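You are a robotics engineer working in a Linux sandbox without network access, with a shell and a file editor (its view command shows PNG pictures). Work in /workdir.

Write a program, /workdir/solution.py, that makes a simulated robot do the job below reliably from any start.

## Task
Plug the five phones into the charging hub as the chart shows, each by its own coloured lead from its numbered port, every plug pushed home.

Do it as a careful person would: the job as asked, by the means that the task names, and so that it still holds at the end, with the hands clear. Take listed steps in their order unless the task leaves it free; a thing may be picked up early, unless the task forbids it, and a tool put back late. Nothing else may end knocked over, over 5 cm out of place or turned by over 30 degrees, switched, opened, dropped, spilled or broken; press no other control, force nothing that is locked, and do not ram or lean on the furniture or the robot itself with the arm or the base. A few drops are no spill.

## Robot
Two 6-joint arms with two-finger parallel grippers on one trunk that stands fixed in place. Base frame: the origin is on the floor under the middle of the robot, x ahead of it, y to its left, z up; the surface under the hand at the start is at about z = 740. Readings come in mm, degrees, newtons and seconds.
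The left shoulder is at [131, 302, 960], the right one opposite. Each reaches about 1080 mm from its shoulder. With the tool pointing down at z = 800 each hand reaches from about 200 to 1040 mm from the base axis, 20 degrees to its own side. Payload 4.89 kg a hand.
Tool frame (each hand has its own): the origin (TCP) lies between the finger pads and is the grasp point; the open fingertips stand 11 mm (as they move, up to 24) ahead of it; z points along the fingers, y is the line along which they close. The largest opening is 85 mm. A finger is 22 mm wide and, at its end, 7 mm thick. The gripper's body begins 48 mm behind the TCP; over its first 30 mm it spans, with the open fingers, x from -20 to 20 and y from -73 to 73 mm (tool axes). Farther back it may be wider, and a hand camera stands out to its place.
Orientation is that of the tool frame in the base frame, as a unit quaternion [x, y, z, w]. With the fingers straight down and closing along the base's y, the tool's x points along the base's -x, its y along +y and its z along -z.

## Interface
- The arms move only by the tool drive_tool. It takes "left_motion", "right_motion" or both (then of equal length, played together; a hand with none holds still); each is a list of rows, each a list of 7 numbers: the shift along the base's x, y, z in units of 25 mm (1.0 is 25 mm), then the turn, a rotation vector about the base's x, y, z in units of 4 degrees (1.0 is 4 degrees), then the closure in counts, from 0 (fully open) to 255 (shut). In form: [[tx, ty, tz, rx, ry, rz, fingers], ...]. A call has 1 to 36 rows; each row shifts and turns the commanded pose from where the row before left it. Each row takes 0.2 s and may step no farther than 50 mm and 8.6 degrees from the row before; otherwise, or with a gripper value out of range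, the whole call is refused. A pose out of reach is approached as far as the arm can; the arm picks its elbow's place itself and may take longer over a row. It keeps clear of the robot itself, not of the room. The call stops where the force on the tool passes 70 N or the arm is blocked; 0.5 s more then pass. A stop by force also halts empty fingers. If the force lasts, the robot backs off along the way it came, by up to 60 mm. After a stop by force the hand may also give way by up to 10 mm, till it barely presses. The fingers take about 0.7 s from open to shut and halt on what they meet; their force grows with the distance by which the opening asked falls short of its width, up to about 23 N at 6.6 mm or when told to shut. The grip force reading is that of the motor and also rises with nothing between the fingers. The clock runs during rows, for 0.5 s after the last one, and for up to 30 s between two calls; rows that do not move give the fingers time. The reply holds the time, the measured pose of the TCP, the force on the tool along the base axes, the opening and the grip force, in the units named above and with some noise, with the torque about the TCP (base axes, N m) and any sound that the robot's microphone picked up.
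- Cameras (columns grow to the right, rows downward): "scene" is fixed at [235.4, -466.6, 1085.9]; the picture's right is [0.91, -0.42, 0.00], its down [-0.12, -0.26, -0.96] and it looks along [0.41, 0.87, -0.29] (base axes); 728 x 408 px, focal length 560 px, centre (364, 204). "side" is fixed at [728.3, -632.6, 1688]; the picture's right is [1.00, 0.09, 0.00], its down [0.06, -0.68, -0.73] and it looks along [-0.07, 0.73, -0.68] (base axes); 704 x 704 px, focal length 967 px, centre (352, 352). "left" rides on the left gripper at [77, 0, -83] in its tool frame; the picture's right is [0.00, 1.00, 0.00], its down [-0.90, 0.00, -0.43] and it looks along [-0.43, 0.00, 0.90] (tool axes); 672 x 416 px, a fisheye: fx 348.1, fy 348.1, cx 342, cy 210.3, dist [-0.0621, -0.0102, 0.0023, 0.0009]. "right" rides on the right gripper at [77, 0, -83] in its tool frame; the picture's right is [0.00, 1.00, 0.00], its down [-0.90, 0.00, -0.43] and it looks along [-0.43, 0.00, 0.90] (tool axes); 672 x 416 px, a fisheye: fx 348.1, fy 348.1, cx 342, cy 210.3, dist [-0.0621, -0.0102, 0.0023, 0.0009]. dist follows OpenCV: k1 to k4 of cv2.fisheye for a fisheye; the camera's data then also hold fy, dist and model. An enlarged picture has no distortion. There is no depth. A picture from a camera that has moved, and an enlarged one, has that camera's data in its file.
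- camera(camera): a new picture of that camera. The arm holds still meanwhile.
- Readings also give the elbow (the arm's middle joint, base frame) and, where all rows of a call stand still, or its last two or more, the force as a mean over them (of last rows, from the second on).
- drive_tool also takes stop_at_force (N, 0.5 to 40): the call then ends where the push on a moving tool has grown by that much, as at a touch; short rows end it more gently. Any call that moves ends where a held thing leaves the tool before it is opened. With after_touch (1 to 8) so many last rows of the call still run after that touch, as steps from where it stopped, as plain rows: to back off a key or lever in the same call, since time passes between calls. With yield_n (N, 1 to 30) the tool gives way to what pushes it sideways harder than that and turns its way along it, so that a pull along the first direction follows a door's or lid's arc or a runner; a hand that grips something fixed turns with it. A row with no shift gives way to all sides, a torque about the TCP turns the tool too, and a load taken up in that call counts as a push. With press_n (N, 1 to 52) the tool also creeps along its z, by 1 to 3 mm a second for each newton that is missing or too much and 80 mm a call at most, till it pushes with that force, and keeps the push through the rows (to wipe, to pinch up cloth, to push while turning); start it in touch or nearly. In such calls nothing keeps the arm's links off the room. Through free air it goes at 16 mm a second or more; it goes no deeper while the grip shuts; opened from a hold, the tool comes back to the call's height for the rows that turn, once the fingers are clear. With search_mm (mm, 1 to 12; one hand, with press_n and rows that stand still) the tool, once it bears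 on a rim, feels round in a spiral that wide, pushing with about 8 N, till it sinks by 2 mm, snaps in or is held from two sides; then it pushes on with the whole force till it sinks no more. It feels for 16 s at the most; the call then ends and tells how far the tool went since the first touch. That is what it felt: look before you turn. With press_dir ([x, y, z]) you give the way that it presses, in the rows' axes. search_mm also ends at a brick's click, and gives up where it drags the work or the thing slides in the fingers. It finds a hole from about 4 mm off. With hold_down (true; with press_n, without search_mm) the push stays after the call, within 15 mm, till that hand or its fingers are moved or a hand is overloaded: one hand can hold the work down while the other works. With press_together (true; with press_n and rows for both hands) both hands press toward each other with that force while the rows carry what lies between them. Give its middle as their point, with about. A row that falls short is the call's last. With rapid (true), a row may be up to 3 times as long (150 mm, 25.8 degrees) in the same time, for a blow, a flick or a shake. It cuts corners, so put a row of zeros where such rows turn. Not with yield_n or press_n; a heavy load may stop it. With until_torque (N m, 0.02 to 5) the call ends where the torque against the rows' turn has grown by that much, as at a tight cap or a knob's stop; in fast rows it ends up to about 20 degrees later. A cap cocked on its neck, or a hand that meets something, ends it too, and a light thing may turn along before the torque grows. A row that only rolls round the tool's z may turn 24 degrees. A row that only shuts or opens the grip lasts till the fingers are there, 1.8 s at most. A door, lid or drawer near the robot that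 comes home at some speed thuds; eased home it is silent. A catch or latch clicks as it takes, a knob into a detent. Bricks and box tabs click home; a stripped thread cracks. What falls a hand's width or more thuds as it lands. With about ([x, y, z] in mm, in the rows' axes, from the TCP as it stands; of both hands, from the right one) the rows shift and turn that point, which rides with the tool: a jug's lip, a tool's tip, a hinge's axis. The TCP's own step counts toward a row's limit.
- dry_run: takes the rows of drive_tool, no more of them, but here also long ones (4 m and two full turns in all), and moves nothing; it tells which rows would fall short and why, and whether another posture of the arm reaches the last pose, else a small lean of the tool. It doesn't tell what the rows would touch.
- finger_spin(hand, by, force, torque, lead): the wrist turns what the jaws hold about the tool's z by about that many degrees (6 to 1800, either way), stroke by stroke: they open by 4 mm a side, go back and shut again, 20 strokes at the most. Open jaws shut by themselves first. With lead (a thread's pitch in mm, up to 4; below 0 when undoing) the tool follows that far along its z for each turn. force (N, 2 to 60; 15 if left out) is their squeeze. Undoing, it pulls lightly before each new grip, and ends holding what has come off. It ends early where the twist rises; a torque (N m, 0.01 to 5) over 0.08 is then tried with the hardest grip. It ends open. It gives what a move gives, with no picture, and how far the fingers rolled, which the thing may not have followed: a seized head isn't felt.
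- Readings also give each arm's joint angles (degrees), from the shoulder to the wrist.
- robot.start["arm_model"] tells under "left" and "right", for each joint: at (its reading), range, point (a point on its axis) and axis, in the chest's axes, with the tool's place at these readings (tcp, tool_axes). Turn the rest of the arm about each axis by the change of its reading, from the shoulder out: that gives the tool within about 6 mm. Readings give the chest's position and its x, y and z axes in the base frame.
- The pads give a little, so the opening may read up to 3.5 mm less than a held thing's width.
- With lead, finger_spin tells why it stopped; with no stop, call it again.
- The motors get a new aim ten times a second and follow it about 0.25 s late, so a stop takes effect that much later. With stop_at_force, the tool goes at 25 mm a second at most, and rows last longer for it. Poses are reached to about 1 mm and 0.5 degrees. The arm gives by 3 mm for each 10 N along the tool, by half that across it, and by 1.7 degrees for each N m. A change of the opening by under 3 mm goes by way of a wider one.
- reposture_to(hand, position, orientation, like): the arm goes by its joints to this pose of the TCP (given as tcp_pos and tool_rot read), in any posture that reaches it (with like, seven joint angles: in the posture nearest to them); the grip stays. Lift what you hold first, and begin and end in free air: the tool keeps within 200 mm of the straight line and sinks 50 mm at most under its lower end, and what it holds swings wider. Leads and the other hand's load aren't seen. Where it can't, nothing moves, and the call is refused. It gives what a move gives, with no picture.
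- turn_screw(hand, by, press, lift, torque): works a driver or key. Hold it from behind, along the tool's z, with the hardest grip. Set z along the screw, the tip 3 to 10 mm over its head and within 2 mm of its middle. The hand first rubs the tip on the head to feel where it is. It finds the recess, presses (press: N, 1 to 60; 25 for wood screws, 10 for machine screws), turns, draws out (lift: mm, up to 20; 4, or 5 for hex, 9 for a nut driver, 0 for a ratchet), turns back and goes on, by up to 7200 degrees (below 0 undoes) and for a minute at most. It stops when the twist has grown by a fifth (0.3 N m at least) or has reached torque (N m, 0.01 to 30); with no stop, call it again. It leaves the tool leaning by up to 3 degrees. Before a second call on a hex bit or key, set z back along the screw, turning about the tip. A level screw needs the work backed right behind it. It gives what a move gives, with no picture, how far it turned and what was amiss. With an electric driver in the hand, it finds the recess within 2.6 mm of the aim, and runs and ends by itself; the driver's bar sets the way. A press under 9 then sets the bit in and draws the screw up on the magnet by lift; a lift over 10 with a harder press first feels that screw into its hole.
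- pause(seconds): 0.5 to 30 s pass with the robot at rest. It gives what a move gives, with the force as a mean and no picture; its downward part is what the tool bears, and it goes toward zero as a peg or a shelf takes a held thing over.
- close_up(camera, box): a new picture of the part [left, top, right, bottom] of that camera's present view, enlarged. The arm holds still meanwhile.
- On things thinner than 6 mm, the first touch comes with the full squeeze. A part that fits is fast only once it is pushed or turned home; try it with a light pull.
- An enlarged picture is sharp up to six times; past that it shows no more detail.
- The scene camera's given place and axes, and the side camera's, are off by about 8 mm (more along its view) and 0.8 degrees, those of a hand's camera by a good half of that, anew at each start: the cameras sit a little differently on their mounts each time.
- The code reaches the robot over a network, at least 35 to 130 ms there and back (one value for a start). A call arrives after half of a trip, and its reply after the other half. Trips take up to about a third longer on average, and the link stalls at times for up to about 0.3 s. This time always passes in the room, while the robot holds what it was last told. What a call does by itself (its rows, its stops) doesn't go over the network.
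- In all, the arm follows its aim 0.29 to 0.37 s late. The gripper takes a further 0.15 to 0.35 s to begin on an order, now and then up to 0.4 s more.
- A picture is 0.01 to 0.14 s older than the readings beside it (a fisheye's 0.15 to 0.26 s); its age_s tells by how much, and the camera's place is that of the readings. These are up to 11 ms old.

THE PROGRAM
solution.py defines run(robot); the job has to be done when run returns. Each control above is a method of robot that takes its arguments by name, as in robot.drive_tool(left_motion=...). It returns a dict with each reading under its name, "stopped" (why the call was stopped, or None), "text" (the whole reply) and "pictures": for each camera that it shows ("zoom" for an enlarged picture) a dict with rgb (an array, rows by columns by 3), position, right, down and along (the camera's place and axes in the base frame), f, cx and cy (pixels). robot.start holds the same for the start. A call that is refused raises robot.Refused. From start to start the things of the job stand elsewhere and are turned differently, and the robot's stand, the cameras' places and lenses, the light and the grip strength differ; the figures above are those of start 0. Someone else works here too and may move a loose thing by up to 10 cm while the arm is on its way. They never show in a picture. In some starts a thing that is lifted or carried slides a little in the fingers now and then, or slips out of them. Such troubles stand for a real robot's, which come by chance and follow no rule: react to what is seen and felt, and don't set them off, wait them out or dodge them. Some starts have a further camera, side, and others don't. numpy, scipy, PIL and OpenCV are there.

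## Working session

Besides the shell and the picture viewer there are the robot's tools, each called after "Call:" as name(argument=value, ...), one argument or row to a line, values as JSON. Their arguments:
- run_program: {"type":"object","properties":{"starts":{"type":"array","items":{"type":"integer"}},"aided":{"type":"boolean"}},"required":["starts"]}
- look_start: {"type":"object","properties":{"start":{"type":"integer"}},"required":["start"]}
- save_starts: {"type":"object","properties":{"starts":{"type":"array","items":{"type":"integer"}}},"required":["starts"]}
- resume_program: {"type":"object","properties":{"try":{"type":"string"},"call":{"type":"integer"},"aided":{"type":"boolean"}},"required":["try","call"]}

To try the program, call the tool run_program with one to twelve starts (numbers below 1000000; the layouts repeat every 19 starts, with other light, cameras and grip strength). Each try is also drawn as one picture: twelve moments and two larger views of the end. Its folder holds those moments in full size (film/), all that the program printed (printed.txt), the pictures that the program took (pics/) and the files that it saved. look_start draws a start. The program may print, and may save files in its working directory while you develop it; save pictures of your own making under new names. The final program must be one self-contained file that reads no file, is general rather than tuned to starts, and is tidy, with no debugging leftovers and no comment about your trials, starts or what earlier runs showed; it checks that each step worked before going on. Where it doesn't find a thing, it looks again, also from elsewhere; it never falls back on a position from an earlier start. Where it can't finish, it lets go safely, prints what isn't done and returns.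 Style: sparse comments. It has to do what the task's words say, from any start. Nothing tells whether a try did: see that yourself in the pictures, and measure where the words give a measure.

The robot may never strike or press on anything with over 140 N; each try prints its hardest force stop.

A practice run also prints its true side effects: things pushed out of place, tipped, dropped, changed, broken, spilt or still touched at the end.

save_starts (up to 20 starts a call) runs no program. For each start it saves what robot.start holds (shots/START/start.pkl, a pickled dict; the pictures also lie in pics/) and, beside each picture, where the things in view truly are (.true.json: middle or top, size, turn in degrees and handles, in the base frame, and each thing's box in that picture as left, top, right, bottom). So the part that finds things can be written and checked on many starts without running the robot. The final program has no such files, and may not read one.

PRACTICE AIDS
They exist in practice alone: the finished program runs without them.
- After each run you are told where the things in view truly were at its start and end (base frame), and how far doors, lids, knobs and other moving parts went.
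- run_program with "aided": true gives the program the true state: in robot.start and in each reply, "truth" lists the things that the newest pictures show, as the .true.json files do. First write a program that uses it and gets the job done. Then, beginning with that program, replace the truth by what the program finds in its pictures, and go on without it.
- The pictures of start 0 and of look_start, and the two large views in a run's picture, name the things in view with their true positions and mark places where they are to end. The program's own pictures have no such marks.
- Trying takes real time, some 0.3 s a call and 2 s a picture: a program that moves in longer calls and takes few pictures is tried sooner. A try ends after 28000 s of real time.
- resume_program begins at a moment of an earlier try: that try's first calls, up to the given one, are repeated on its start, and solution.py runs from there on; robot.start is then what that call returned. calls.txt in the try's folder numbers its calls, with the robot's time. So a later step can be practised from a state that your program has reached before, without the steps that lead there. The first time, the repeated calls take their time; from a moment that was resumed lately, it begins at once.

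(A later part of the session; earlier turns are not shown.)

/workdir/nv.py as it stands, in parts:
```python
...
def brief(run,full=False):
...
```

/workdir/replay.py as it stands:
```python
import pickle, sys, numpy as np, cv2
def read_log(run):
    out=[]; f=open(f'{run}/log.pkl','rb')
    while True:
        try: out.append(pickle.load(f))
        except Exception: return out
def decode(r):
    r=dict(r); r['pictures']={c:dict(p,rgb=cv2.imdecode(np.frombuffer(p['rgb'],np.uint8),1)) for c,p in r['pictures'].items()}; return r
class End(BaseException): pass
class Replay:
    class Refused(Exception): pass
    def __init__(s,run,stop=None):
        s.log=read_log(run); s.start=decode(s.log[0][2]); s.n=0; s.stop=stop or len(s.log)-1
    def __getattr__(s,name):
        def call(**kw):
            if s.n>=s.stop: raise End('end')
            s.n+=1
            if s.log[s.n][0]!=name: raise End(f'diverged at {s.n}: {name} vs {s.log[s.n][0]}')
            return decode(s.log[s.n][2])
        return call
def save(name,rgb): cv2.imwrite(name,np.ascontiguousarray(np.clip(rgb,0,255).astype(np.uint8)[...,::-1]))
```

```bash
cd /workdir; head -c 28000 src/4_job.py
```

```text
@dataclass(eq=False)
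class Socket:
    name: str
    colour: str
    kind: Kind
    place: np.ndarray
    partner: 'Socket' = None
    filled: bool = False
    home: bool = False

    @property
    def plug(self):
        return Plug(self.colour, self.kind, self.place - BODY_HALF * X, np.eye(3))

    @property
    def side(self):
        """1 for the left one of a lead's two sockets, -1 for the right one."""
        return np.sign(self.place[1] - self.partner.place[1])


@dataclass
class Lead:
    """A lead's loose plugs with their sockets, and its line from the first of them."""
    colour: str
    plugs: list
    sockets: list
    line: np.ndarray

    @property
    def begun(self):
        return len(self.plugs) == 1

    def legs(self, index):
        """The length from a point of the line to each end."""
        return TRACE_STEP * index, TRACE_STEP * (len(self.line) - 1 - index)

    def slack(self, index, place):
        """The nearest place at the same height where the hand can hold this point without pulling on a socket."""
        if not self.begun:
            return place
        out = place - self.sockets[0].partner.place + (BODY_HALF + BOOT_END) * X
        allowed = math.sqrt(max(1, (self.legs(index)[1] - 65) ** 2 - (out[..., 2].max() - FINGER_LENGTH) ** 2))
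        out = out * [1, 1, 0]
        return place - out * np.maximum(0, 1 - allowed / norm(out)[..., None])

    def course(self, index):
        """The line's heading toward its first plug, with any loop since the socket counted in."""
        dx, dy = (self.line[:-2] - self.line[2:]).T
        yaws = np.degrees(np.unwrap(np.arctan2(dy, dx)))
        return yaws[index - 1] - yaws[-4] + yaws[-4] % 360 - 360 * (self.sockets[0].side < 0)


def find_seated(view, socket):
    """The plug that is in a socket, all or part of the way, if there is one."""
    view.unmasked()
    for out in (0, 10, 20):
        guess = replace(socket.plug, seated=True).moved(-out * X, np.eye(3))
        plug = fit_plug([view], guess, (6, 5, .5, 2, 2, 20), (8, 6, 4, 2.5, 1.4, 1, .7))
        note('  seated', socket.name, plug.place - socket.plug.place, angles_of(plug.axes), round(plug.score, 2))
        if plug.score > .5 and abs(plug.tip[1] - socket.place[1]) < 6:
            return plug
    return None


def is_home(socket, plug):
    return plug is not None and socket.plug.place[0] - plug.place[0] < .7 and abs(plug.yaw) < 1.5


def shows_plug(views, socket):
    patch = lattice(socket.place + vec(-30, -4, 4), X, Y, 16, 9)
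    return np.max([view.label_at(patch) == LABEL[socket.colour] for view in views], 0).mean() > .15


def end_plug(colour, line):
    ahead = line[-1] - line[-4]
    return Plug(colour, WIDE, vec(*line[-1], 4), turned((math.degrees(math.atan2(ahead[1], ahead[0])), 0, 0)))


def find_lead(table, view, sockets):
    """The lead that belongs in these empty sockets."""
    colour, anchor = sockets[0].colour, sockets[0].partner
    plugs = spot_plugs(table, colour)
    if anchor.filled:
        home = replace(anchor.plug, place=view.at_height(view.project(anchor.plug.place), 4))
        plugs = [p for p in plugs if norm(p.place - home.place) > 20]
        if not plugs or plugs[0].score < .7:
            line, score = trace_cable(table, home)
            plug = min([end_plug(colour, line), *plugs], key=lambda p: norm(p.place[:2] - line[-1]) - 60 * p.score)
            return Lead(colour, [plug], sockets, line[::-1]) if score > .5 else None
    if not plugs:
        return None
    line, score = trace_cable(table, plugs[0])
    note('  trace', colour, round(score, 2), [round(norm(line[-1] - p.place[:2])) for p in plugs[1:2]], [round(float(breadth(table, p)), 1) for p in plugs[:2]])
    if not anchor.filled:
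        if len(plugs) > 1 and (plugs[1].score > .75 or norm(plugs[1].place[:2] - line[-1]) < 40):
            other = breadth(table, plugs[1])
        else:
            plugs, other = [plugs[0], end_plug(colour, line)], (WIDE.width + NARROW.width) / 2 + 2.3
        if breadth(table, plugs[0]) < other:
            sockets = sockets[::-1]
    return Lead(colour, plugs[:len(sockets)], sockets, line)


def crowding(table, lead):
    """How much the lead touches others or points the wrong way; zero if it can be plugged in as it lies."""
    along = lead.line[:12] if lead.begun else lead.line
    cost = np.sum(np.maximum(0, 1 - table.room(lead.colour, along) / 10)) / 2
    for plug in lead.plugs:
        room = table.room(lead.colour, plug.world(vec(-14, -5, 4, 12)[:, None] * X)).min()
        cost += max(0, 1 - room / 20) * 2 + (plug.score < .7)
    if not lead.begun:
        swapped = lead.sockets[0].side * (lead.plugs[0].place - lead.plugs[1].place)[1] < 30
        cost += swapped + sum(abs(plug.yaw) > 65 or plug.place[0] < -290 for plug in lead.plugs)
    return cost


def cable_grip(table, lead, hand):
    """A free stretch of cable to lift the lead by: its cost, its index on the line, and the grip."""
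    middle = len(lead.line) // 2
    ideal, indices = (8, range(5, 20)) if lead.begun else (middle, range(middle - 10, middle + 11))
    own, others = table.own(lead.colour), table.others(lead.colour)
    choices = []
    for k, opening in product(indices, (20, 13)):
        axes = turned((lead.course(k), 0, 0))
        place = vec(*lead.line[k - 1:k + 2].mean(0), -.3)
        half = opening // 2 + 10
        patch = place + lattice(vec(-14, -half, 0), X, Y, 29, 2 * half + 1) @ axes.T
        mine = table.at(own, patch)
        cost = (abs(k - ideal) / 4 + (opening < 20) + min(12, table.at(others, patch).sum() / 3)
                + min(12, mine[np.abs(np.arange(-half, half + 1)) > 7].sum() / 6) + 6 * (mine.max(0).mean() < .8)
                + max(0, place[0] + 110) / 8 + max(0, hand.station[0] + 15 - place[1]) / 10
                + norm(hand.reachable(place) - place))
        choices.append((cost, k, Grip(place, tuple(angles_of(axes)), opening)))
    return min(choices, key=lambda choice: choice[0])


def plan_lay(table, lead, index, hand):
    """Where to lay a lifted lead so that its loose plugs lie clear: cost, the hand's place, the plugs' heading."""
    low, high = hand.station
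    targets = lattice(vec(-440, low + 70, 0), 10 * Y, 10 * X, int((high - low) / 10) - 8, 29).reshape(-1, 3)
    targets = targets[norm(hand.reachable(targets) - targets) < 1e-6]
    first, legs = lead.sockets[0], lead.legs(index)

    def crowded(points, distance):
        return np.maximum(0, 1 - table.room(lead.colour, targets[:, None] + points).min(1) / distance)

    plans = []
    for yaw in first.side * vec(60, 90) if lead.begun else [0]:
        ahead = heading(yaw)
        if lead.begun:
            tips = [(legs[0] + 15) * ahead]
            cable = np.linspace(-30 * ahead, tips[0], 12)
            out = targets - first.partner.place
            above = targets + (legs[0] + 40) * Z + legs[0] / 2 * ahead
            cost = (norm(lead.slack(index, above) - above) + np.maximum(0, legs[1] - 110 - norm(out)) / 20
                    + np.abs(first.side * out[:, 1] - 60) / 40)
        else:
            tips = [vec(leg - 15, 50 * socket.side, 0) for leg, socket in zip(legs, lead.sockets)]
            cable = np.vstack([np.linspace(tip * [0, .4, 0], tip * Y + 45 * X, 5) for tip in tips]
                              + [np.linspace(tip * Y + 45 * X, tip, 12) for tip in tips])
            lane = (first.place[1] + first.partner.place[1]) / 2
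            cost = np.abs(targets[:, 1] - lane) / 60 + np.abs(targets[:, 0] + 385) / 50
        cost += 5 * crowded(cable, 22)
        for tip in tips:
            x, y, _ = (targets + tip).T
            cost += 6 * crowded(np.linspace(tip - 25 * ahead, tip, 3), 38)
            cost += np.maximum(0, x + 130) / 10 + np.maximum(0, low + 20 - y) / 10 + np.maximum(0, y - high - 40) / 10
        plans.append((cost.min(), targets[cost.argmin()], yaw))
    return min(plans, key=lambda plan: plan[0])


class Job:
    def __init__(self, robot):
        self.robot = robot
        self.hand = Hand(robot, 'left')
        self.sockets = []
        self.setbacks, self.shifts = Counter(), Counter()
        self.stuck = set()
        self.table = None

    def open_sockets(self, colour=None):
        return [s for s in self.sockets if not s.filled and colour in (None, s.colour)]

    def find_station(self):
        hand = self.hand
        Hand(self.robot, 'right').travel(vec(380, -360, 350), (0, 0, 0))
        for y, yaw in ((330, 0), (330, 25), (130, 0), (530, 0), (130, -25), (-70, 0)):
            hand.shift_frame((ROUGH_TABLE * Z - hand.origin) @ hand.frame, -angles_of(hand.frame)[0])
            hand.travel(vec(500, y, 290), (yaw, 40, 0), rest=2)
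            view = hand.look_wide()
            score, place, turn = find_hub(view)
            note('hub', score, place, turn)
            if score > .55:
                table = place + lattice(vec(-150, -150, 0), 3 * Y, 3 * X, 100, 35) @ turned((turn, 0, 0)).T
                grey = np.median(view.sample(table)[view.sees(table)], 0)
                hand.balance *= np.clip(grey.mean() / grey, .8, 1.25)
                hand.shift_frame(place, turn)
                if calibrate(hand):
                    note('calibrated', hand.origin, angles_of(hand.frame), hand.mount, hand.balance)
                    return
        raise GiveUp('the hub was not found')

    def read_plan(self):
        hand = self.hand
        chart = None
        for yaw, distance in ((0, 400), (15, 370), (-15, 430), (0, 470)):
            hand.face(vec(200, 0, 130), (yaw, 45, 0), distance)
            chart = read_chart(hand.look_at(vec(200, 0, 130), 200))
            if chart:
                break
        else:
            raise GiveUp('the chart could not be read')
        for yaw, pitch in ((0, 25), (0, 8), (0, 42), (12, 20), (-12, 30)):
            phones = find_phones(hand, (yaw, pitch, 0))
            if len(phones) == len(chart):
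                break
        else:
            raise GiveUp('the phones were not all found')
        order = match_colours([patch for _, patch in chart], [colour for _, colour in phones])
        for k, ((colour, _), place) in enumerate(zip(chart, hub_ports(vec(0, 0, PORT_HEIGHT, 0)))):
            port = Socket(f'the {colour} lead in port {k + 1}', colour, WIDE, place)
            port.partner = Socket(f'the {colour} lead in its phone', colour, NARROW, phones[order[k]][0], port)
            self.sockets += [port, port.partner]
        ys = [s.place[1] for s in self.sockets]
        hand.station = (min(ys) - 45, max(ys) + 45)
        note('plan', [(s.colour, s.place.round(1).tolist()) for s in self.sockets if s.kind is NARROW])

    def fixed_points(self):
        """The tops of the hub, the phones and the plugs that are home."""
        low, high = self.hand.station
        points = lattice(vec(-.5, low, PHONE_TOP), 3 * Y, 3 * X, int((high - low) / 3), 20).reshape(-1, 3)
        points[np.abs(points[:, 1]) < 112, 2] = HUB_HEIGHT
        plugs = [lattice(s.place + vec(-36, -8, 4), 4 * Y, 4 * X, 5, 9).reshape(-1, 3) for s in self.sockets if s.filled]
        return np.vstack([points, *plugs])

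    def survey(self):
        """The leads that aren't home yet, seen from high above; from elsewhere too if one is missing."""
        hand = self.hand
        low, high = hand.station
        hand.closure = 0
        for x, y in ((-210, 0), (-240, 130), (-240, -130)):
            hand.place_eye(vec(x, (low + high) / 2 + 20 + y, 620), (0, -13, 0))
            views = [hand.enlarge([left, 0, left + 220, 250]) for left in (132 - y / 2, 332 - y / 2)]
            self.table = Map(views, (-490, low - 70), (500, int(high - low) + 200))
            note('survey', self.robot.n)
            for socket in self.sockets:
                if socket.filled != shows_plug(views, socket):
                    self.check(socket)
            empty = filter(None, map(self.open_sockets, HUES))
            leads = [find_lead(self.table, views[0], sockets) for sockets in empty]
            if all(leads):
                break
        self.table.lines = {lead.colour: lead.line for lead in leads if lead}
        return [lead for lead in leads if lead]

    def look_closely(self, place):
        views = []
        for x, y in ((-95, 0), (-25, 65), (-25, -65)):
            self.hand.place_eye(vec(place[0] + x, place[1] + y, 200), (0, 0, 0))
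            views.append(self.hand.look_at(place, 80))
        return views

    def look_at_held(self, held, spread=(4, 1, .8, 1, 6, 1)):
        """Measure how the plug sits between the fingers; the plug is None if it isn't there."""
        hand = self.hand
        view = hand.look_at(hand.p + hand.axes @ vec(4, 0, -20), 26).unmasked()
        plug = fit_plug([view], held.carried_by(hand), spread, (6, 4, 2.5, 1.4, 1, .7))
        held = plug.relative_to(hand)
        note('  held', held.place, angles_of(held.axes), round(plug.score, 2), 'w', hand.width)
        return view, held if plug.score > .5 else None

    def close_on(self, grip):
        """Come down on a grip and shut the fingers; False if something was in their way."""
        hand = self.hand
        tips = grip.place + (.6 + FINGER_HALF * abs(heading(grip.angles[1])[1])) * Z
        goal = tips + FINGER_LENGTH * turned(grip.angles)[:, 2]
        hand.open_to(grip.opening)
        hand.travel(goal + 22 * Z, grip.angles, level=70)
        hand.settle(goal + 22 * Z, (1, 1, 3))
        hand.move((hand.aim + (goal - hand.p) * Z, None), step=4, stop_at_force=5)
        note('  down', hand.p - goal, hand.force, hand.reply['stopped'])
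        if not hand.reply['stopped'] and norm(hand.force) < 3:
            hand.settle(goal, (1.2, 1.2, .9), 3)
        if norm(hand.p - goal) > 5 or hand.p[2] > goal[2] + 2.2:
            return False
        hand.open_to(0)
        note('  width', hand.width)
        return True

    def lower(self, height):
        """Come down with what the fingers hold till it is on the table or meets something."""
        hand = self.hand
        if hand.width > 1.2:
            hand.move((vec(*hand.aim[:2], height), None), step=8, stop_at_force=4)

    def let_go(self):
        hand = self.hand
        hand.open_to(hand.width + 7)
        hand.move((vec(*hand.aim[:2], max(hand.aim[2], FINGER_LENGTH + 70)), None), step=20)

    def shift(self, lead, index, grip, target, yaw):
        """Lift the lead by its cable till its loose plugs hang free, and lay it down with them pointing this way."""
        hand = self.hand
        note('shift', lead.colour, index, grip, target, yaw, 't', hand.reply['time_s'], 'call', self.robot.n)
        turn = yaw - lead.course(index) if lead.begun else wrap(90 * lead.sockets[0].side - grip.angles[0])

        def strain(start):
            outward = (grip.place[1] < -200) * (start > 0) + (target[1] < -200) * (start + turn > 0)
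            return 3 * max(abs(start), MAX_YAW) + max(abs(start + turn), MAX_YAW) + 10 * outward + abs(start) / 100

        start = min(wrap(grip.angles[0] + vec(0, 180)), key=strain)
        grip.angles, angles = (start, 0, 0), (np.clip(start + turn, -MAX_YAW, MAX_YAW), 0, 0)
        done = self.close_on(grip) and 1.2 < hand.width < CABLE + 1.3
        if done:
            leg = max(lead.legs(index)[:len(lead.plugs)])
            back = grip.place - np.mean([plug.place for plug in lead.plugs], 0)
            end = target + (FINGER_LENGTH + 2) * Z
            over = end + (leg - 15) * heading(yaw)
            hand.move((hand.aim + 5 * Z, None))
            drawn = vec(*(hand.aim + back / norm(back) * leg / 4)[:2], end[2])
            high = [hand.reachable(lead.slack(index, p + (leg + rise) * Z)) for p, rise in ((drawn, 55), (over, 55), (over, 15))]
            way = [(hand.aim + 20 * Z, None), (high[0], None), (high[1], angles), (high[2], None), (end + 6 * Z, None)]
            done = hand.move(*way, step=12, stop_at_force=TUG)
            note('  carried', done, hand.p, hand.width, hand.force, hand.reply['stopped'])
            self.lower(end[2] + 1)
        self.let_go()
        return done

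    def take(self, rough):
        """Pick up the plug near a rough place; returns its socket and its pose in the hand, or None."""
        hand = self.hand
        sockets = self.open_sockets(rough.colour)
        views = self.look_closely(rough.place)
        plug = locate_plug(views, rough, [s.kind for s in sockets])
        if plug is None or abs(plug.yaw) > MAX_YAW + 5:
            note('  not located')
            return None
        note('  located', plug.kind.name, plug.place, angles_of(plug.axes), round(plug.score, 2))
        if abs(plug.place[2] - plug.kind.height / 2) < 1 and np.all(np.abs(angles_of(plug.axes)[1:]) < [3, 12]):
            plug.place[2] = plug.kind.height / 2
        points = lead_points(views, plug.place)
        grip = plan_grip(plug, points, self.fixed_points())
        note('  grip', grip)
        if grip is None:
            return None
        if not self.close_on(grip) or hand.width < NARROW.height - 1.2 or hand.width > WIDE.width + 1.2:
            self.let_go()
            return None
        guess = plug.relative_to(hand)
        socket = next((s for s in sockets if self.holds(s.kind)), None)
        if socket is None and hand.width > WIDE.height + 1 or not self.lift(plug, points):
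            self.let_go()
            return None
        if socket is None:
            self.lay_down(plug.colour, 40 * (-1) ** self.setbacks[plug.colour])
            return None
        axes = turned((0, angles_of(guess.axes)[1], 0))
        note('  guess', guess.place, angles_of(guess.axes))
        held = self.look_at_held(Plug(plug.colour, socket.kind, guess.place * [1, 0, 1], axes, gripped=True))[1]
        if not self.sits_well(held):
            self.lay_down(plug.colour)
            return None
        return socket, held

    def holds(self, kind):
        return abs(self.hand.width - kind.width) < 1.3

    def sits_well(self, held):
        """Whether the plug can go home like this without the fingers meeting the socket's face."""
        if held is None or not self.holds(held.kind):
            return False
        pitch = angles_of(held.axes)[1]
        return -20 < pitch < 8 and -.6 + max(0, pitch) / 3 < held.place[0] < 10

    def lift(self, plug, points):
        """Draw the plug out from under whatever is over its nose, then raise it."""
        hand = self.hand
        others = points[points[:, 3] != LABEL[plug.colour], :2]
        poses = []
        if plug.tip[0] > -14:
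            poses.append((hand.aim + vec(-plug.tip[0] - 20, 0, 3), None))
        elif norm(others - plug.tip[:2]).min(initial=99) < 11:
            poses.append((hand.aim - 15 * heading(plug.yaw) + 1.5 * Z, None))
        start = poses[-1][0] if poses else hand.aim
        return hand.move(*poses, (vec(*start[:2], CARRY_HEIGHT + 20), None), step=15, rest=2)

    def lay_down(self, colour, roll=0):
        """Put the held plug on a clear patch of the table, pointing at the hub and rolled by so much."""
        hand = self.hand
        low, high = hand.station
        spots = lattice(vec(-250, low + 30, 0), 10 * Y, 10 * X, int((high - low) / 10), 17).reshape(-1, 3)
        cost = norm((spots - hand.p)[:, :2]) / 8 - np.minimum(self.table.room(colour, spots), 40)
        for socket in self.sockets:
            if socket.filled and socket.colour == colour:
                cost += np.maximum(0, norm(spots - socket.place) - .75 * CABLE_LENGTH)
                cost += np.maximum(0, 70 + socket.side * (spots - socket.place)[:, 1]) / 2
        angles = (0, 0, roll)
        spot = spots[cost.argmin()] + FINGER_LENGTH * turned(angles)[:, 2]
        note('  lay down', spot, roll)
        hand.move((vec(*spot[:2], hand.aim[2]), angles), step=20, stop_at_force=6)
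        self.lower(spot[2] + 1 + abs(roll) / 6)
        self.let_go()

    def stand_off(self, socket, held, gap):
        """The hand's pose that puts the plug's tip this far before the socket."""
        angles = (0, -angles_of(held.axes)[1], 0)
        return socket.place - gap * X - turned(angles) @ held.tip, angles

    def bring(self, socket, held):
        hand = self.hand
        goal, angles = self.stand_off(socket, held, STAND_OFF)
        above = goal + (CARRY_HEIGHT - PORT_HEIGHT) * Z
        way = [(above - 25 * X, angles), (above, None), (goal, None)]
        return hand.move(*way, step=20, rest=2, stop_at_force=6) and self.holds(held.kind)

    def push(self, socket, held):
        """Push the plug along the socket's axis; True if it went home."""
        hand = self.hand
        hand.heard = ''

        def short():
            return socket.plug.place[0] - held.carried_by(hand).place[0]

        hand.move((hand.aim + (short() + 11) * X, None), step=1.5, stop_at_force=PUSH)
        note('  pushed: short', round(short(), 2), hand.p - socket.place, hand.force, hand.heard, hand.reply['stopped'])
        if short() < 1.2 or 'snap' in hand.heard:
            self.ease()
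            return True
        hand.move((self.stand_off(socket, held, STAND_OFF)[0], None), rest=2)
        return False

    def ease(self):
        hand = self.hand
        for _ in range(3):
            if norm(hand.force + [2, 0, 0]) > 4.5:
                hand.move((hand.aim + (hand.force + [2, 0, 0]) / [5.5, 7, 5], None))

    def insert(self, socket, held):
        hand = self.hand
        for reach in (4, 4, 6, 8, 8):
            view, held = self.look_at_held(held)
            if not self.sits_well(held):
                return False
            seen, contrast = find_socket(view, socket.place, socket.kind, reach)
            seen = view.at_height(view.project(seen), PORT_HEIGHT)
            note('  socket', seen - socket.place, round(contrast, 2))
            if contrast > .12:
                socket.place = seen
            goal, angles = self.stand_off(socket, held, 3)
            hand.move((hand.aim + goal - hand.p, angles))
            hand.settle(goal, (1.5, .45, .45))
            note('  aligned', hand.p - goal)
            if self.push(socket, held):
                return True
        return False

    def withdraw(self, socket):
        hand = self.hand
        note('  failed', hand.width, hand.reply['stopped'])
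        hand.move((hand.aim - 12 * X, None), (vec(hand.aim[0] - 15, hand.aim[1], CARRY_HEIGHT + 20), None))
        if hand.width > 1.2:
            self.lay_down(socket.colour)

    def reseat(self, socket, plug):
        """Straighten a plug that has been pulled askew or part of the way out, and push it home again."""
        hand = self.hand
        note('reseat', socket.name, 'call', self.robot.n)
        place = vec(min(plug.place[0], -BODY_HALF), *socket.place[1:])
        aside = abs(plug.world(-BODY_HALF * X)[1] - place[1])
        grip = Grip(place - vec(3, 0, 5), (0, 0, 0), socket.kind.width + 9 + 2 * min(aside, 6))
        if self.close_on(grip) and self.holds(socket.kind):
            held = replace(socket.plug, place=place, gripped=True).relative_to(hand)
            if not self.push(socket, held) and not self.insert(socket, held):
                return self.withdraw(socket)
        self.let_go()

    def check(self, socket):
        """Look at a socket from above and put its plug right if it isn't home; True if it was."""
        hand = self.hand
        note('check', socket.name, self.robot.n)
        for attempt, y in enumerate((0, 25, -25)):
            hand.closure = 0
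            hand.place_eye(socket.plug.place + vec(-18, y, 200), (0, -20, 0))
            plug = find_seated(hand.look_at(socket.plug.place - 6 * X, 40), socket)
            socket.filled, socket.home = plug is not None, is_home(socket, plug)
            if socket.home:
                return attempt == 0
            if plug and attempt < 2:
                self.reseat(socket, plug)
        return False

    def plug_in(self, rough):
        hand = self.hand
        note('take', rough.colour, rough.place, 't', hand.reply['time_s'], 'call', self.robot.n)
        taken = self.take(rough)
        if taken is None:
            return False
        socket, held = taken
        if not (self.bring(socket, held) and self.insert(socket, held)):
            self.withdraw(socket)
            return False
        hand.open_to(socket.kind.width + 9)
        socket.filled = socket.home = is_home(socket, find_seated(hand.look_at(socket.plug.place, 30), socket))
        hand.move((hand.aim + 45 * Z, None), step=20)
        if not socket.home:
            self.check(socket)
        return socket.filled

    def first_plug(self, lead):
        """The plug whose move disturbs the other one least."""
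        if lead.begun:
            return lead.plugs[0]

        def cost(k):
            socket, other = lead.sockets[k], lead.plugs[1 - k]
            apart = socket.side * (socket.place - other.place)[1]
            return norm(socket.place - other.place) + 5 * max(0, 60 - apart) + 300 * (lead.plugs[k].score < .7)

        return lead.plugs[min((0, 1), key=cost)]

    def sweeps(self, lead, leads):
        """How many plugs of other leads lie where this one will pass."""
        ends = [s.place[:2] + [x, 0] for s in self.sockets if s.colour == lead.colour for x in (0, -90)]
        hull = cv2.convexHull(np.vstack([lead.line, *ends]).astype(np.float32))
        return sum(cv2.pointPolygonTest(hull, tuple(plug.place[:2]), True) > -20
                   for other in leads if other is not lead for plug in other.plugs)

    def next_step(self, leads):
        """Plug in a lead that lies clear, the one that is begun first; else lay one clear."""
        options = []
        for lead in leads:
            colour = lead.colour
            crowded = crowding(self.table, lead)
            cost = 3 * self.setbacks[colour] - 12 * lead.begun
            looped = lead.begun and abs(lead.course(2)) > MAX_YAW
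            if colour not in self.stuck and (self.shifts[colour] > 2 or not looped and (crowded < .15 or lead.begun)):
                options.append((cost + crowded + .8 * self.sweeps(lead, leads), lead, None))
            else:
                held, index, grip = cable_grip(self.table, lead, self.hand)
                laid, target, yaw = plan_lay(self.table, lead, index, self.hand)
                options.append((cost + 1 + held + laid / 2 + self.shifts[colour], lead, (index, grip, target, yaw)))
            note('  option', colour, 'crowded', round(crowded, 2), 'cost', round(options[-1][0], 1), [(p.place[:2].round().tolist(), round(p.yaw), round(float(p.score), 2)) for p in lead.plugs])
        _, lead, shift = min(options, key=lambda option: option[0])
        if shift:
            self.shifts[lead.colour] += 1
            done = self.shift(lead, *shift)
            self.stuck.discard(lead.colour)
        else:
            done = self.plug_in(self.first_plug(lead))
            if not done:
                self.stuck.add(lead.colour)
        self.setbacks[lead.colour] += not done

    def work(self):
        self.find_station()
        self.read_plan()
        inspections = 0
        for _ in range(MAX_STEPS):
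            leads = self.survey() if self.open_sockets() else []
            if leads:
                self.next_step(leads)
                continue
            inspections += 1
            if all([self.check(s) for s in sorted(self.sockets, key=lambda s: s.place[1])]) or inspections > 3:
                return

    def stand_clear(self):
        """Put down whatever is still held and raise the hand."""
        hand = self.hand
        hand.aim, hand.angles = hand.p.copy(), angles_of(hand.axes)
        if hand.closure == 255:
            self.lower(FINGER_LENGTH + 2)
            self.let_go()
        hand.move((vec(*hand.aim[:2], max(hand.aim[2], 250)), None))


def run(robot):
    job = Job(robot)
    try:
        job.work()
    except (GiveUp, robot.Refused) as reason:
        print('Stopped:', reason)
    finally:
        job.stand_clear()
    missing = [socket.name for socket in job.sockets if not socket.home]
```

```bash
cd /workdir; tail -c +28001 src/4_job.py; cat dev_tail.py
```

```text
 if job.sockets else ['all five leads']
    print('Not done: ' + ', '.join(missing) if missing else 'All ten plugs are home.')
    note('end', dict(+job.setbacks), dict(job.shifts))


# ---- development only ----
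import pickle as _pk, time as _time, traceback as _tb
np.set_printoptions(suppress=True, precision=2, linewidth=170)
_notes = []
def note(*a):
    if not _notes: _notes.append(open('notes.txt', 'w'))
    print(*a, file=_notes[0], flush=True)
class _Log:
    def __init__(s, robot):
        s._r, s.start, s.Refused, s.n = robot, robot.start, robot.Refused, 0
        s._f = open('log.pkl', 'wb'); s._put('start', {}, robot.start)
    def _put(s, name, kw, r):
        q = dict(r); q['pictures'] = {c: dict(p, rgb=cv2.imencode('.png', p['rgb'])[1].tobytes()) for c, p in r.get('pictures', {}).items()}
        _pk.dump((name, kw, q), s._f); s._f.flush()
    def __getattr__(s, name):
        def call(**kw):
            r = getattr(s._r, name)(**kw); s.n += 1; s._put(name, kw, r); return r
        return call
_run = run
def run(robot):
    t = _time.time(); log = _Log(robot)
    try: _run(log)
    except Exception: print(_tb.format_exc())
    print('wall', round(_time.time() - t), 'cpu', round(_time.process_time()), 'calls', log.n)
```

```bash
cd /workdir; rm -rf runs/*/pics; cat nv.py; python3 odd.py 017 2>&1 | cut -c1-900; du -sh runs; df -h /workdir | tail -1
```

```text
import re,sys
def brief(run,full=False):
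    t=open(f'runs/{run}/notes.txt').read()
    t=re.sub(r'stopped in row \d+ \(left hand\): the force on the tool changed.*','F',t)
    t=t.replace('np.float64','').replace("'",'').replace('heard: ','')
    t=re.sub(r'(-?\d+\.\d*)(e-\d+)?',lambda m:('%.1f'%float(m.group(0))).replace('.0','').replace('-0','0') if abs(float(m.group(0)))<.05 else ('%.1f'%float(m.group(0))).removesuffix('.0'),t)
    t=re.sub(r'[ ]+',' ',t).replace('[ ','[').replace(' ]',']').replace('Grip(place=array(','').replace('), angles=',' ').replace('(','').replace(')','').replace(',','')
    out=[]
    for l in t.split('\n'):
        if l.startswith(' '): out[-1].append(l.strip())
        elif l: out.append([l])
    return out
if __name__=='__main__':
    keep=sys.argv[1].split(',')
    for run in sys.argv[2:]:
        print('==',run)
        for b in brief(run):
            if b[0].startswith(('hub','calib','plan','survey')) and 'ALL' not in keep: continue
            print(b[0],'|','; '.join(l for l in b[1:] if keep[0] in('all','ALL') or l.startswith(tuple(keep))))
017_start10 #2 take red [-195 144.2 4] t 137.4 call 66 | located wide [-195.5 143.2 4] [-52.9 0.7 -4.5] 0.9; grip None
017_start1015 #6 take yellow [-13 -134.9 4] t 330.4 call 144 | not located
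017_start1015 #16 take orange [-141 -227.9 4] t 804.4 call 356 | not located
017_start1015 #18 take orange [-324 -293.9 4] t 865.4 call 380 | not located
017_start1015 #20 take orange [-289 -253.9 4] t 921.1 call 403 | located wide [-290 -254.2 7.3] [102.4 -1.5 -24.2] 0.8; grip [-289.3 -257.1 0] 102.4 -1.5 0 opening=27.9; down [-0.1 1.9 0.8] [0.1 -0.5 -0.3] None; width 17.9
017_start1015 #22 take orange [-214 -210.9 4] t 991.2 call 433 | located wide [-213.7 -210.8 6.9] [35.8 0.2 -30.1] 0.9; grip [-216.1 -212.6 0] 35.8 0.2 0 opening=27.9; down [-0.1 1 0.4] [0.8 -0.8 0.3] None; width 18
017_start1015 #24 take orange [-264 -236.9 4] t 1054.3 call 462 | located wide [-263.9 -234.9 7] [72.5 -0.3 -30.5] 0.8; grip [-264.8 -237.8 0] 72.5 -0.3 0 opening=27.8; down [0.3 0.4 -0.5] [0 0.4 -0.5] None; width 18
017_start1015 #26 take orange [-277 -244.9 4] t 1121.5 call 493 | located wide [-277.1 -242.9 6.4] [89.4 -1 -19.9] 0.8; grip [-277.1 -245.9 0] 89.4 -1 0 opening=27.8; down [-0.2 1 0.8] [0.2 1.2 0.7] None; width 17.6
017_start1015 #28 take orange [-289 -270.9 4] t 1188.9 call 524 | located wide [-290.8 -269.1 5.2] [100.1 -0.4 -0.8] 0.8; grip [-290.3 -272.1 0] 100.1 -0.4 0 opening=26.1; down [-0.1 1.1 -0.8] [-0.9 0 0.3] None; width 16.9; guess [1.7 0.2 -18.7] [0.2 -0.6 -0.7]; held [0.7 1 -18.6] [0.2 -2.2 -0.3] 0.7 w 16.9; held [0.1 0.9 -18.5] [0.7 -2.3 -0.6] 0.8 w 16.9; socket [-0.5 0.3 0] 0.6; aligned [0.3 0 -0.7]; pushed: short 1.9 [-14.8 -0.8 18.3] [5 0.7 -0.7] F; held [0.6 1 -18.5] [0.8 -1.4 -0.9] 0.8 w 16.3; socket [0.4 -0.2 0] 0.6; aligned [-0.3 -0.3 0]; pushed: short -0.1 [-12.8 -0.8 19.2] [0 0.7 -0.4] snap F; seated the orange lead in port 5 [0.3 0.2 0] [0.2 0 -1] 0.9
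017_start1015 #28 reseat the orange lead in its phone call 557 | down [-1.4 -0.8 0] [-0.1 -0.9 0.6] None; width 12.2; pushed: short -1.2 [-13.7 -0.8 19.9] [-4.1 -1.4 0] F; seated the orange lead in its phone [0.1 0.6 0.1] [-0.3 0 -0.1] 0.9
017_start6 #1 take yellow [-14 -155.3 4] t 76.7 call 48 | not located
insp 131 min [-4.54 -0.95 -0.16 -3.16 -0.2  -0.16  0.91  0.  ] max [1.74 1.22 0.18 0.38 0.05 0.29 0.99 1.  ]
after 120 min [-0.32 -0.54 -0.35 -0.33  0.   -0.98  0.64  0.  ] max [1.34 0.8  0.03 0.62 0.33 0.21 0.98 1.  ]
loc 125 min [-290.83 -344.62    2.53 -104.32   -2.91  -30.52    0.61] max [ -9.7  279.75   7.26 121.47   3.86  40.92   0.92]
held 241 min [  0.09  -1.33 -24.67  -0.3  -10.16  -0.92   0.59  12.  ] max [  9.67   1.13 -18.53   0.85   2.12   0.13   0.99  16.9 ]
sock 121 min [-0.67 -0.45  0.   -0.03] max [0.91 0.88 0.   0.92]
short 122 min [-1.66] max [1.87]
insp phone 0 [-0.4  -0.04  0.34  0.81  0.93] [0.91 0.93 0.96]
insp phone 1 [-4.54  0.48  0.94  1.6   1.74] [0.94 0.94 0.97]
2.4G	runs
/dev/vda        252G  4.1G   78G   6% /
```

```bash
cd /workdir; python3 nv.py all 017_start1015 | cut -c1-420 | tail -32; cat mos.py; cat lib.py | head -60
```

```text
shift orange 8 [-293.9 -275.5 -0.3] -148.5 0 0 opening=20 [-280 -254.9 0] 60 t 879.9 call 389 | down [0 0.8 0.1] [-0.3 0.1 -0.2] None; width 2.8; carried True [-279.6 -254.5 31.4] 2.8 [0.8 -0.8 -0.5] None
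take orange [-289 -253.9 4] t 921.1 call 403 | located wide [-290 -254.2 7.3] [102.4 -1.5 -24.2] 0.8; grip [-289.3 -257.1 0] 102.4 -1.5 0 opening=27.9; down [-0.1 1.9 0.8] [0.1 -0.5 -0.3] None; width 17.9
shift orange 8 [-271.2 -315.5 -0.3] 132.5 0 0 opening=20 [-250 -254.9 0] 60 t 951.1 call 419 | down [-0.1 -0.3 -0.7] [0.2 -0.3 0.3] None; width 2.1; carried True [-250 -253.9 32.1] 2.1 [-0.1 0.3 0.6] None
take orange [-214 -210.9 4] t 991.2 call 433 | located wide [-213.7 -210.8 6.9] [35.8 0.2 -30.1] 0.9; grip [-216.1 -212.6 0] 35.8 0.2 0 opening=27.9; down [-0.1 1 0.4] [0.8 -0.8 0.3] None; width 18
shift orange 8 [-260.8  -251.5 -0.3] 70.5 0 0 opening=20 [-280 -254.9 0] 60 t 1016.8 call 448 | down [-0.2 0.1 1] [-0.5 -0.5 -0.3] None; width 2.4; carried True [-280.2 -253.6 31.8] 2.4 [1.1 0 0.2] None
take orange [-264 -236.9 4] t 1054.3 call 462 | located wide [-263.9 -234.9 7] [72.5 -0.3 -30.5] 0.8; grip [-264.8 -237.8 0] 72.5 -0.3 0 opening=27.8; down [0.3 0.4 -0.5] [0 0.4 -0.5] None; width 18
shift orange 7 [-277 -290.6 -0.3] 97 0 0 opening=20 [-290 -254.9 0] 60 t 1082.4 call 478 | down [0.9 0.2 0.4] [-0.1 0.3 -0.2] None; width 2.9; carried True [-289.6 -253.8 31.5] 2.9 [1.7 0 -0.5] None
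take orange [-277 -244.9 4] t 1121.5 call 493 | located wide [-277.1 -242.9 6.4] [89.4 -1 -19.9] 0.8; grip [-277.1 -245.9 0] 89.4 -1 0 opening=27.8; down [-0.2 1 0.8] [0.2 1.2 0.7] None; width 17.6
shift orange 6 [-276.6 -291.8 -0.3] 94.5 0 0 opening=20 [-300 -254.9 0] 60 t 1151.3 call 509 | down [-0.3 2.2 1.4] [0.4 -0.8 0.3] None; width 2; carried True [-300.3 -252.7 31.8] 2.5 [1.2 0.3 0.1] None
take orange [-289 -270.9 4] t 1188.9 call 524 | located wide [-290.8 -269.1 5.2] [100.1 -0.4 -0.8] 0.8; grip [-290.3 -272.1 0] 100.1 -0.4 0 opening=26.1; down [-0.1 1.1 -0.8] [-0.9 0 0.3] None; width 16.9; guess [1.7 0.2 -18.7] [0.2 -0.6 -0.7]; held [0.7 1 -18.6] [0.2 -2.2 -0.3] 0.7 w 16.9; held [0.1 0.9 -18.5] [0.7 -2.3 -0.6] 0.8 w 16.9; socket [-0.5 0.3 0] 0.6; aligned [0.3 0 -0.7]; pushed: short 1.9 [-14.8 -0.8 18
check the orange lead in its phone 555 | seated the orange lead in its phone [-4.5 1.2 0] [-3.2 -0.1 -0.2] 0.9
reseat the orange lead in its phone call 557 | down [-1.4 -0.8 0] [-0.1 -0.9 0.6] None; width 12.2; pushed: short -1.2 [-13.7 -0.8 19.9] [-4.1 -1.4 0] F; seated the orange lead in its phone [0.1 0.6 0.1] [-0.3 0 -0.1] 0.9
check the yellow lead in its phone 567 | seated the yellow lead in its phone [1 0 0.1] [-0.3 0 0.2] 1
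check the green lead in its phone 569 | seated the green lead in its phone [1.1 0 -0.1] [-0.1 0 0.1] 1
check the orange lead in port 5 571 | seated the orange lead in port 5 [0.3 0.1 0.2] [0.2 -0.1 0.1] 0.9
check the blue lead in port 4 573 | seated the blue lead in port 4 [0.9 0.5 -0.1] [0 0 0] 0.9
check the yellow lead in port 3 575 | seated the yellow lead in port 3 [0.4 0.4 0.1] [0.2 -0.1 0.2] 1
check the red lead in port 2 577 | seated the red lead in port 2 [0.7 0.3 0] [-0.1 -0.1 0.1] 1
check the green lead in port 1 579 | seated the green lead in port 1 [0.8 -0.3 -0.1] [0.1 0.1 0] 1
check the blue lead in its phone 581 | seated the blue lead in its phone [1.2 0.5 -0.1] [-0.1 0 0.1] 1
check the red lead in its phone 583 | seated the red lead in its phone [1.1 0 0] [0.1 0 0.3] 1
check the orange lead in its phone 585 | seated the orange lead in its phone [1.1 0.9 0] [-0.4 0 0] 1
check the yellow lead in its phone 587 | seated the yellow lead in its phone [1.3 -0.1 0.1] [-0.2 0 0.1] 1
check the green lead in its phone 589 | seated the green lead in its phone [0.9 -0.4 -0.1] [-0.1 0 0] 1
check the orange lead in port 5 591 | seated the orange lead in port 5 [0.5 0.1 0.1] [0.2 0 -0.1] 0.9
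check the blue lead in port 4 593 | seated the blue lead in port 4 [0.9 0.4 -0.1] [-0.1 0 0.1] 0.9
check the yellow lead in port 3 595 | seated the yellow lead in port 3 [0.5 0.5 0.1] [0.1 -0.1 0.2] 1
check the red lead in port 2 597 | seated the red lead in port 2 [0.8 0.2 0] [-0.1 -0.1 0.1] 1
check the green lead in port 1 599 | seated the green lead in port 1 [0.8 -0.4 -0.1] [0.1 -0.1 0.1] 1
check the blue lead in its phone 601 | seated the blue lead in its phone [1.1 0.6 -0.1] [0 0 0] 1
check the red lead in its phone 603 | seated the red lead in its phone [1.6 0.1 0] [0.1 -0.1 -0.1] 1
end {orange: 6 yellow: 1} {orange: 9 green: 1 blue: 1 yellow: 1} | 
from lib import *
import re
def hand_for(run,log):
    class R: start=decode(log[0][2])
    h=Hand(R,'left')
    line=[l for l in open(f'runs/{run}/notes.txt') if l.startswith('calibrated')][0]
    v=[float(x) for x in re.findall(r'-?\d+\.\d*',line)]
    h.shift_frame(vec(*v[:3])-h.origin,v[3]); h.mount=vec(*v[6:12]); h.station=(-365,285); h.balance=np.float32(v[12:15] or [1,1,1])
    return h
def surveys(run):
    log=read_log('runs/'+run); h=hand_for(run,log); out=[]; cur=[]
    for k,(n,kw,r) in enumerate(log):
        if n=='close_up' and kw["box"][1]==0 and kw["box"][3]==250 and kw["box"][2]-kw["box"][0]==220:
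            cur.append(View(decode(r)['pictures']['zoom'],h))
            if len(cur)==2: out.append((k,cur)); cur=[]
    return out
def mosaic(vs,step=1.,x0=30,x1=-480):
    P=lattice(vec(x0,330,10),-step*Y,-step*X,int(720/step),int((x0-x1)/step))
    d=np.array([norm(v.project(P)-vec(*v.rgb.shape[1::-1])/2) for v in vs]).argmin(0)
    im=np.zeros(P.shape,np.float32)
    for k,v in enumerate(vs): im[d==k]=v.sample(P)[d==k]
    return im
if __name__=='__main__':
    S=surveys(sys.argv[1]); idx=eval(sys.argv[2]); ims=[]
    for i in idx:
        if i>=len(S): break
        im=mosaic(S[i][1],float(sys.argv[3]) if len(sys.argv)>3 else 2.); cv2.putText(im,f'{i}:{S[i][0]}',(5,12),0,.5,(255,255,255)); ims.append(im)
    save('v/a.png',grid(ims,int(1500/ims[0].shape[1])))
from replay import *
import time,json,glob,sys,os
src=''.join(open(f'src/{f}.py').read() for f in ('1_head','2_station','3_plugs','4_job'))
exec(src)
np.set_printoptions(suppress=True,precision=2,linewidth=170)
def note(*a): pass
def overlay(v,p,reach=.7,im=None):
    im=v.rgb.copy() if im is None else im
    pts,n,uv,c=find_edges(v,p,reach)
    o,_=outline(v,p)
    for q in v.project(p.world(o)): cv2.circle(im,tuple(int(round(a)) for a in q),1,(0,255,255),-1)
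    for q in uv: cv2.circle(im,tuple(int(round(a)) for a in q),1,(255,255,255),-1)
    return im
def grid(ims,cols,scale=1):
    ims=[cv2.resize(np.float32(i),None,fx=scale,fy=scale,interpolation=cv2.INTER_AREA) for i in ims]
    while len(ims)%cols: ims.append(0*ims[0])
    return np.vstack([np.hstack(ims[k:k+cols]) for k in range(0,len(ims),cols)])
```

```bash
cd /workdir; cat > t10.py <<'E'
import sys,re,glob,numpy as np
from nv import brief
num=lambda s:[float(x) for x in re.findall(r'-?\d+\.?\d*(?:e-?\d+)?',s)]
for f in sorted(glob.glob('runs/*/notes.txt')):
    run=f.split('/')[1]
    try: B=brief(run)
    except Exception: continue
    for b in B:
        loc=[l for l in b if l.startswith('located')]; w=[l for l in b if l.startswith('width')]
        if loc and w:
            v=num(loc[0])
            if len(v)>=6 and abs(v[5])>8: print(run,loc[0],w[0],[l for l in b if l.startswith(('held','pushed'))][:3])
E
python3 t10.py | cut -c1-260
```

```text
007_start0 located narrow [-88 -287.8 3.1] [-45.8 1.1 -13.4] 0.7 width 12.1 ['held [1.6 0.6 -21.8] [-0.1 -2 0] 0.9 w 12.1', 'held [1.7 0.3 -21.7] [-0.1 -1.7 -0.1] 0.7 w 12.1', 'pushed: short -0.1 [-14.2 -0.6 21.3] [-7.8 0.2 -1.2] snap None']
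007_start7 located narrow [-96.7 164.1 6.2] [42.2 -8.8 14.2] 0.7 width 12.2 ['held [1.1 -0.1 -22.9] [0 -4.8 -0.1] 0.9 w 12.2']
007_start7 located narrow [-94 170 7.7] [48.5 -6.3 9.3] 0.7 width 12.5 ['held [0.5 0.1 -21.7] [0.1 0.6 0] 0.8 w 12.5', 'held [1.7 0.3 -21.7] [0.1 0.9 0] 0.7 w 12.5', 'pushed: short 3.6 [-17 -0.9 21.1] [1.2 0.2 -1.3] F']
008_start11 located wide [-32.3 158.4 3.9] [-16.6 1.1 -11.2] 0.7 width 16.1 ['held [1.8 0.1 -21.3] [-0.1 0.1 -0.1] 0.7 w 16.1', 'held [2 -0.1 -21.4] [-0.1 0.2 -0.1] 0.6 w 16.1', 'pushed: short -0.1 [-13.7 -0.2 21.8] [-1.2 1 0.2] snap F']
008_start11 located wide [-42 32.2 10.6] [51.6 -24.6 -12] 0.7 width 3 []
008_start11 located wide [-63.4 44.6 12.7] [125.8 -24.7 39.1] 0.8 width 0.2 []
008_start11 located narrow [-54.3 83.3 3.3] [-2.5 1 -16] 0.7 width 12.4 []
008_start11 located wide [-32.7 162.2 35.6] [-8.2 2.5 88.2] 0.5 width 0 []
008_start15 located narrow [-68.1 84.4 2.8] [-26.6 -0.1 -9.1] 0.8 width 12.5 ['held [1.4 -0.2 -21.6] [0.2 -1.3 0] 1 w 12.5', 'held [0.7 0.2 -21.6] [0 0.1 0] 1 w 12.5', 'pushed: short -1.2 [-11.4 -0.3 20.8] [-1.9 0.3 -0.1] snap F']
008_start15 located wide [-61 241.6 36.8] [0.6 -1.2 -85.5] 0.5 width 12.6 []
008_start15 located wide [-80.5 242 8.3] [0.8 15.2 -83] 0.5 width 12.3 []
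008_start15 located wide [-89 243.7 4.4] [2.2 3.3 -43.2] 0.5 width 12.3 []
008_start15 located wide [-90.3 242.2 4.4] [-3.2 3.4 44] 0.5 width 12.1 []
008_start15 located wide [-90.7 242 7.8] [1.1 12 -83.5] 0.5 width 12.5 []
008_start15 located wide [-99.8 241.2 7.4] [1.2 11.8 -82.5] 0.5 width 12.3 []
008_start15 located wide [-109.8 240.2 8] [1.6 10.5 -83.6] 0.5 width 12.5 []
008_start15 located wide [-109.8 238.9 10.5] [-0.6 1.2 83.5] 0.5 width 12.8 []
008_start15 located wide [-110.8 240.5 11.9] [1.8 7.8 44.6] 0.5 width 12.7 []
008_start15 located wide [-120.3 241.4 16.6] [-0.5 10.2 82.7] 0.5 width 12.5 []
008_start15 located wide [-127.4 241.6 17.4] [0.7 10.4 82.4] 0.5 width 12.5 []
008_start18 located wide [-111.6 242.3 7.2] [1.6 13.9 -82.8] 0.5 width 12.6 []
008_start18 located wide [-118.7 245.6 6.5] [1.6 12 -83.7] 0.5 width 12.2 []
008_start3 located narrow [-52.9 82.1 3.8] [-23.2 1.3 -15.6] 0.8 width 12.3 ['held [1.5 0.9 -21.2] [-0.1 -3.6 0] 0.9 w 12.3', 'held [0.9 0.7 -21.3] [0 -8.3 0] 0.9 w 12.3', 'pushed: short -0.7 [-15.3 -1.1 19.4] [-0.6 0.9 -0.8] snap F']
010_start11 located narrow [-153.3 -2 3.9] [-23.6 0.7 -13.1] 0.8 width 12.5 ['held [1.4 0.6 -20.6] [-0.1 -0.3 0] 0.7 w 12.5', 'held [1 0.3 -20.7] [0 -1.9 0] 0.8 w 12.5', 'pushed: short -0.2 [-13.4 -0.5 20.9] [-0.5 0.3 2.4] snap F']
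013_start0 located narrow [-82.3 -45 4] [-31.3 0.5 -12.2] 0.8 width 12.3 ['held [2.6 0.8 -20.2] [-0.2 -2.2 0] 0.9 w 12.3', 'held [2.3 0.6 -20.3] [-0.1 -2.5 0] 0.9 w 12.3', 'pushed: short -0.7 [-14.5 -0.7 20.1] [-1.7 0.2 -0.4] snap F']
013_start1 located narrow [-234.2 -115.6 4] [0.4 0.8 21] 0.8 width 12.2 ['held [0.9 0 -20.8] [0 -6.1 -0.1] 0.9 w 12.2', 'held [1.3 0 -20.8] [0.1 -6 -0.1] 0.9 w 12.2', 'pushed: short -0.3 [-15.3 -0.1 19.7] [-1.4 0.4 -0.8] snap F']
013_start11 located narrow [-191.6 -31.7 3.4] [-70.2 0.3 45.8] 0.8 width 12.2 ['held [2 0.8 -21] [-0.3 -0.9 0] 0.9 w 12.2', 'held [2.8 0.4 -21.1] [-0.2 -1.2 0.1] 0.8 w 12.2', 'pushed: short -1.1 [-14.3 -0.7 20.4] [-1.7 -0.8 0.3] snap F']
013_start2 located wide [-221.9 -130.4 4.4] [0 -0.2 8.9] 0.8 width 16 ['held [1.1 0.3 -20.4] [0.1 -4.7 -0.1] 0.9 w 16', 'held [1.3 0.2 -20.5] [0.1 -4.5 -0.2] 0.9 w 16', 'pushed: short -0.4 [-14.5 -0.4 19.3] [-1.7 1.1 0] snap F']
014_start0 located narrow [-148.8 171.7 4.4] [56.4 -0.5 -10.8] 0.9 width 13.5 ['held [2.5 0.8 -20.5] [-0.1 -0.1 -0.1] 0.7 w 13.5', 'held [1.7 0.9 -20.4] [0.1 -0.2 -0.2] 0.9 w 12.9', 'pushed: short -1 [-12.8 -0.9 19.9] [-1.2 0.6 2.9] snap F']
017_start10 located narrow [-233.1 -79.7 3.7] [2.7 0.6 -13.9] 0.8 width 12.2 ['held [2.6 0.4 -21] [0 -1.8 0] 0.9 w 12.2', 'held [2.6 0.7 -21] [0 -1.8 0] 0.9 w 12.2', 'pushed: short -0.7 [-14.5 -0.7 20.8] [-0.8 1.5 2.3] snap F']
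017_start1008 located narrow [-232.6 -111.9 3.9] [1.2 0.4 -13.2] 0.8 width 12.3 ['held [2.2 0.7 -20.5] [-0.1 -4.4 0] 0.9 w 12.3', 'held [2.4 0.7 -20.4] [-0.1 -2 0] 0.9 w 12.3', 'pushed: short -0.4 [-14.7 -0.6 20.4] [-1.5 -0.1 -0.9] snap F']
017_start1010 located narrow [-229 -77.7 3.8] [1.3 -0.3 -8.8] 0.8 width 12.4 ['held [3.4 0.4 -21.7] [-0.1 -4.4 -0.1] 0.9 w 12.4', 'held [3.1 0.4 -21.7] [0 -4.2 -0.1] 0.9 w 12.4', 'pushed: short -0.8 [-15.9 -0.8 20.9] [-1.3 -0.1 -1.5] snap F']
017_start1015 located wide [-269.3 5.1 4.1] [-2.2 0.7 12.9] 0.7 width 16.1 ['held [2.3 0.3 -20.1] [0 -0.5 -0.1] 0.6 w 16.1', 'held [1.8 0.8 -20.1] [0.1 -2.1 -0.1] 1 w 16.1', 'pushed: short -0.2 [-14.5 -0.9 19.6] [-2.1 -0.3 -0.1] snap F']
017_start1015 located wide [-290 -254.2 7.3] [102.4 -1.5 -24.2] 0.8 width 17.9 []
017_start1015 located wide [-213.7 -210.8 6.9] [35.8 0.2 -30.1] 0.9 width 18 []
017_start1015 located wide [-263.9 -234.9 7] [72.5 -0.3 -30.5] 0.8 width 18 []
017_start1015 located wide [-277.1 -242.9 6.4] [89.4 -1 -19.9] 0.8 width 17.6 []
017_start12 located narrow [-231.9 -77.8 3] [-1.4 1 -13.6] 0.8 width 12.4 ['held [3.6 0.2 -21.6] [-0.1 -1.8 0] 0.9 w 12.4', 'held [3.6 -0.1 -21.6] [-0.1 -1.9 0] 0.9 w 12.4', 'pushed: short -1.6 [-14.6 0.3 21] [-1 -0.6 -0.1] snap F']
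017_start2009 located narrow [-244.3 -255 3.2] [-103.1 -0.9 40.9] 0.8 width 12.2 ['held [3.6 -0.3 -21.6] [0 0.4 0] 1 w 12.2', 'held [2.9 0.4 -21.6] [-0.3 2.1 0] 1 w 12.2', 'pushed: short -0.3 [-13.7 -0.4 22.1] [-0.7 0.5 -0.1] snap F']
017_start2014 located narrow [-82.3 -45.1 3.6] [-31.1 0.4 -10.3] 0.9 width 12.5 ['held [3.6 -0.8 -20.7] [0.2 -3 0] 0.8 w 12.5', 'held [3.1 -0.8 -20.7] [0.1 -4.5 -0.1] 0.9 w 12.5', 'pushed: short -1 [-15.6 0.8 19.7] [-1.5 0.5 0] snap F']
```

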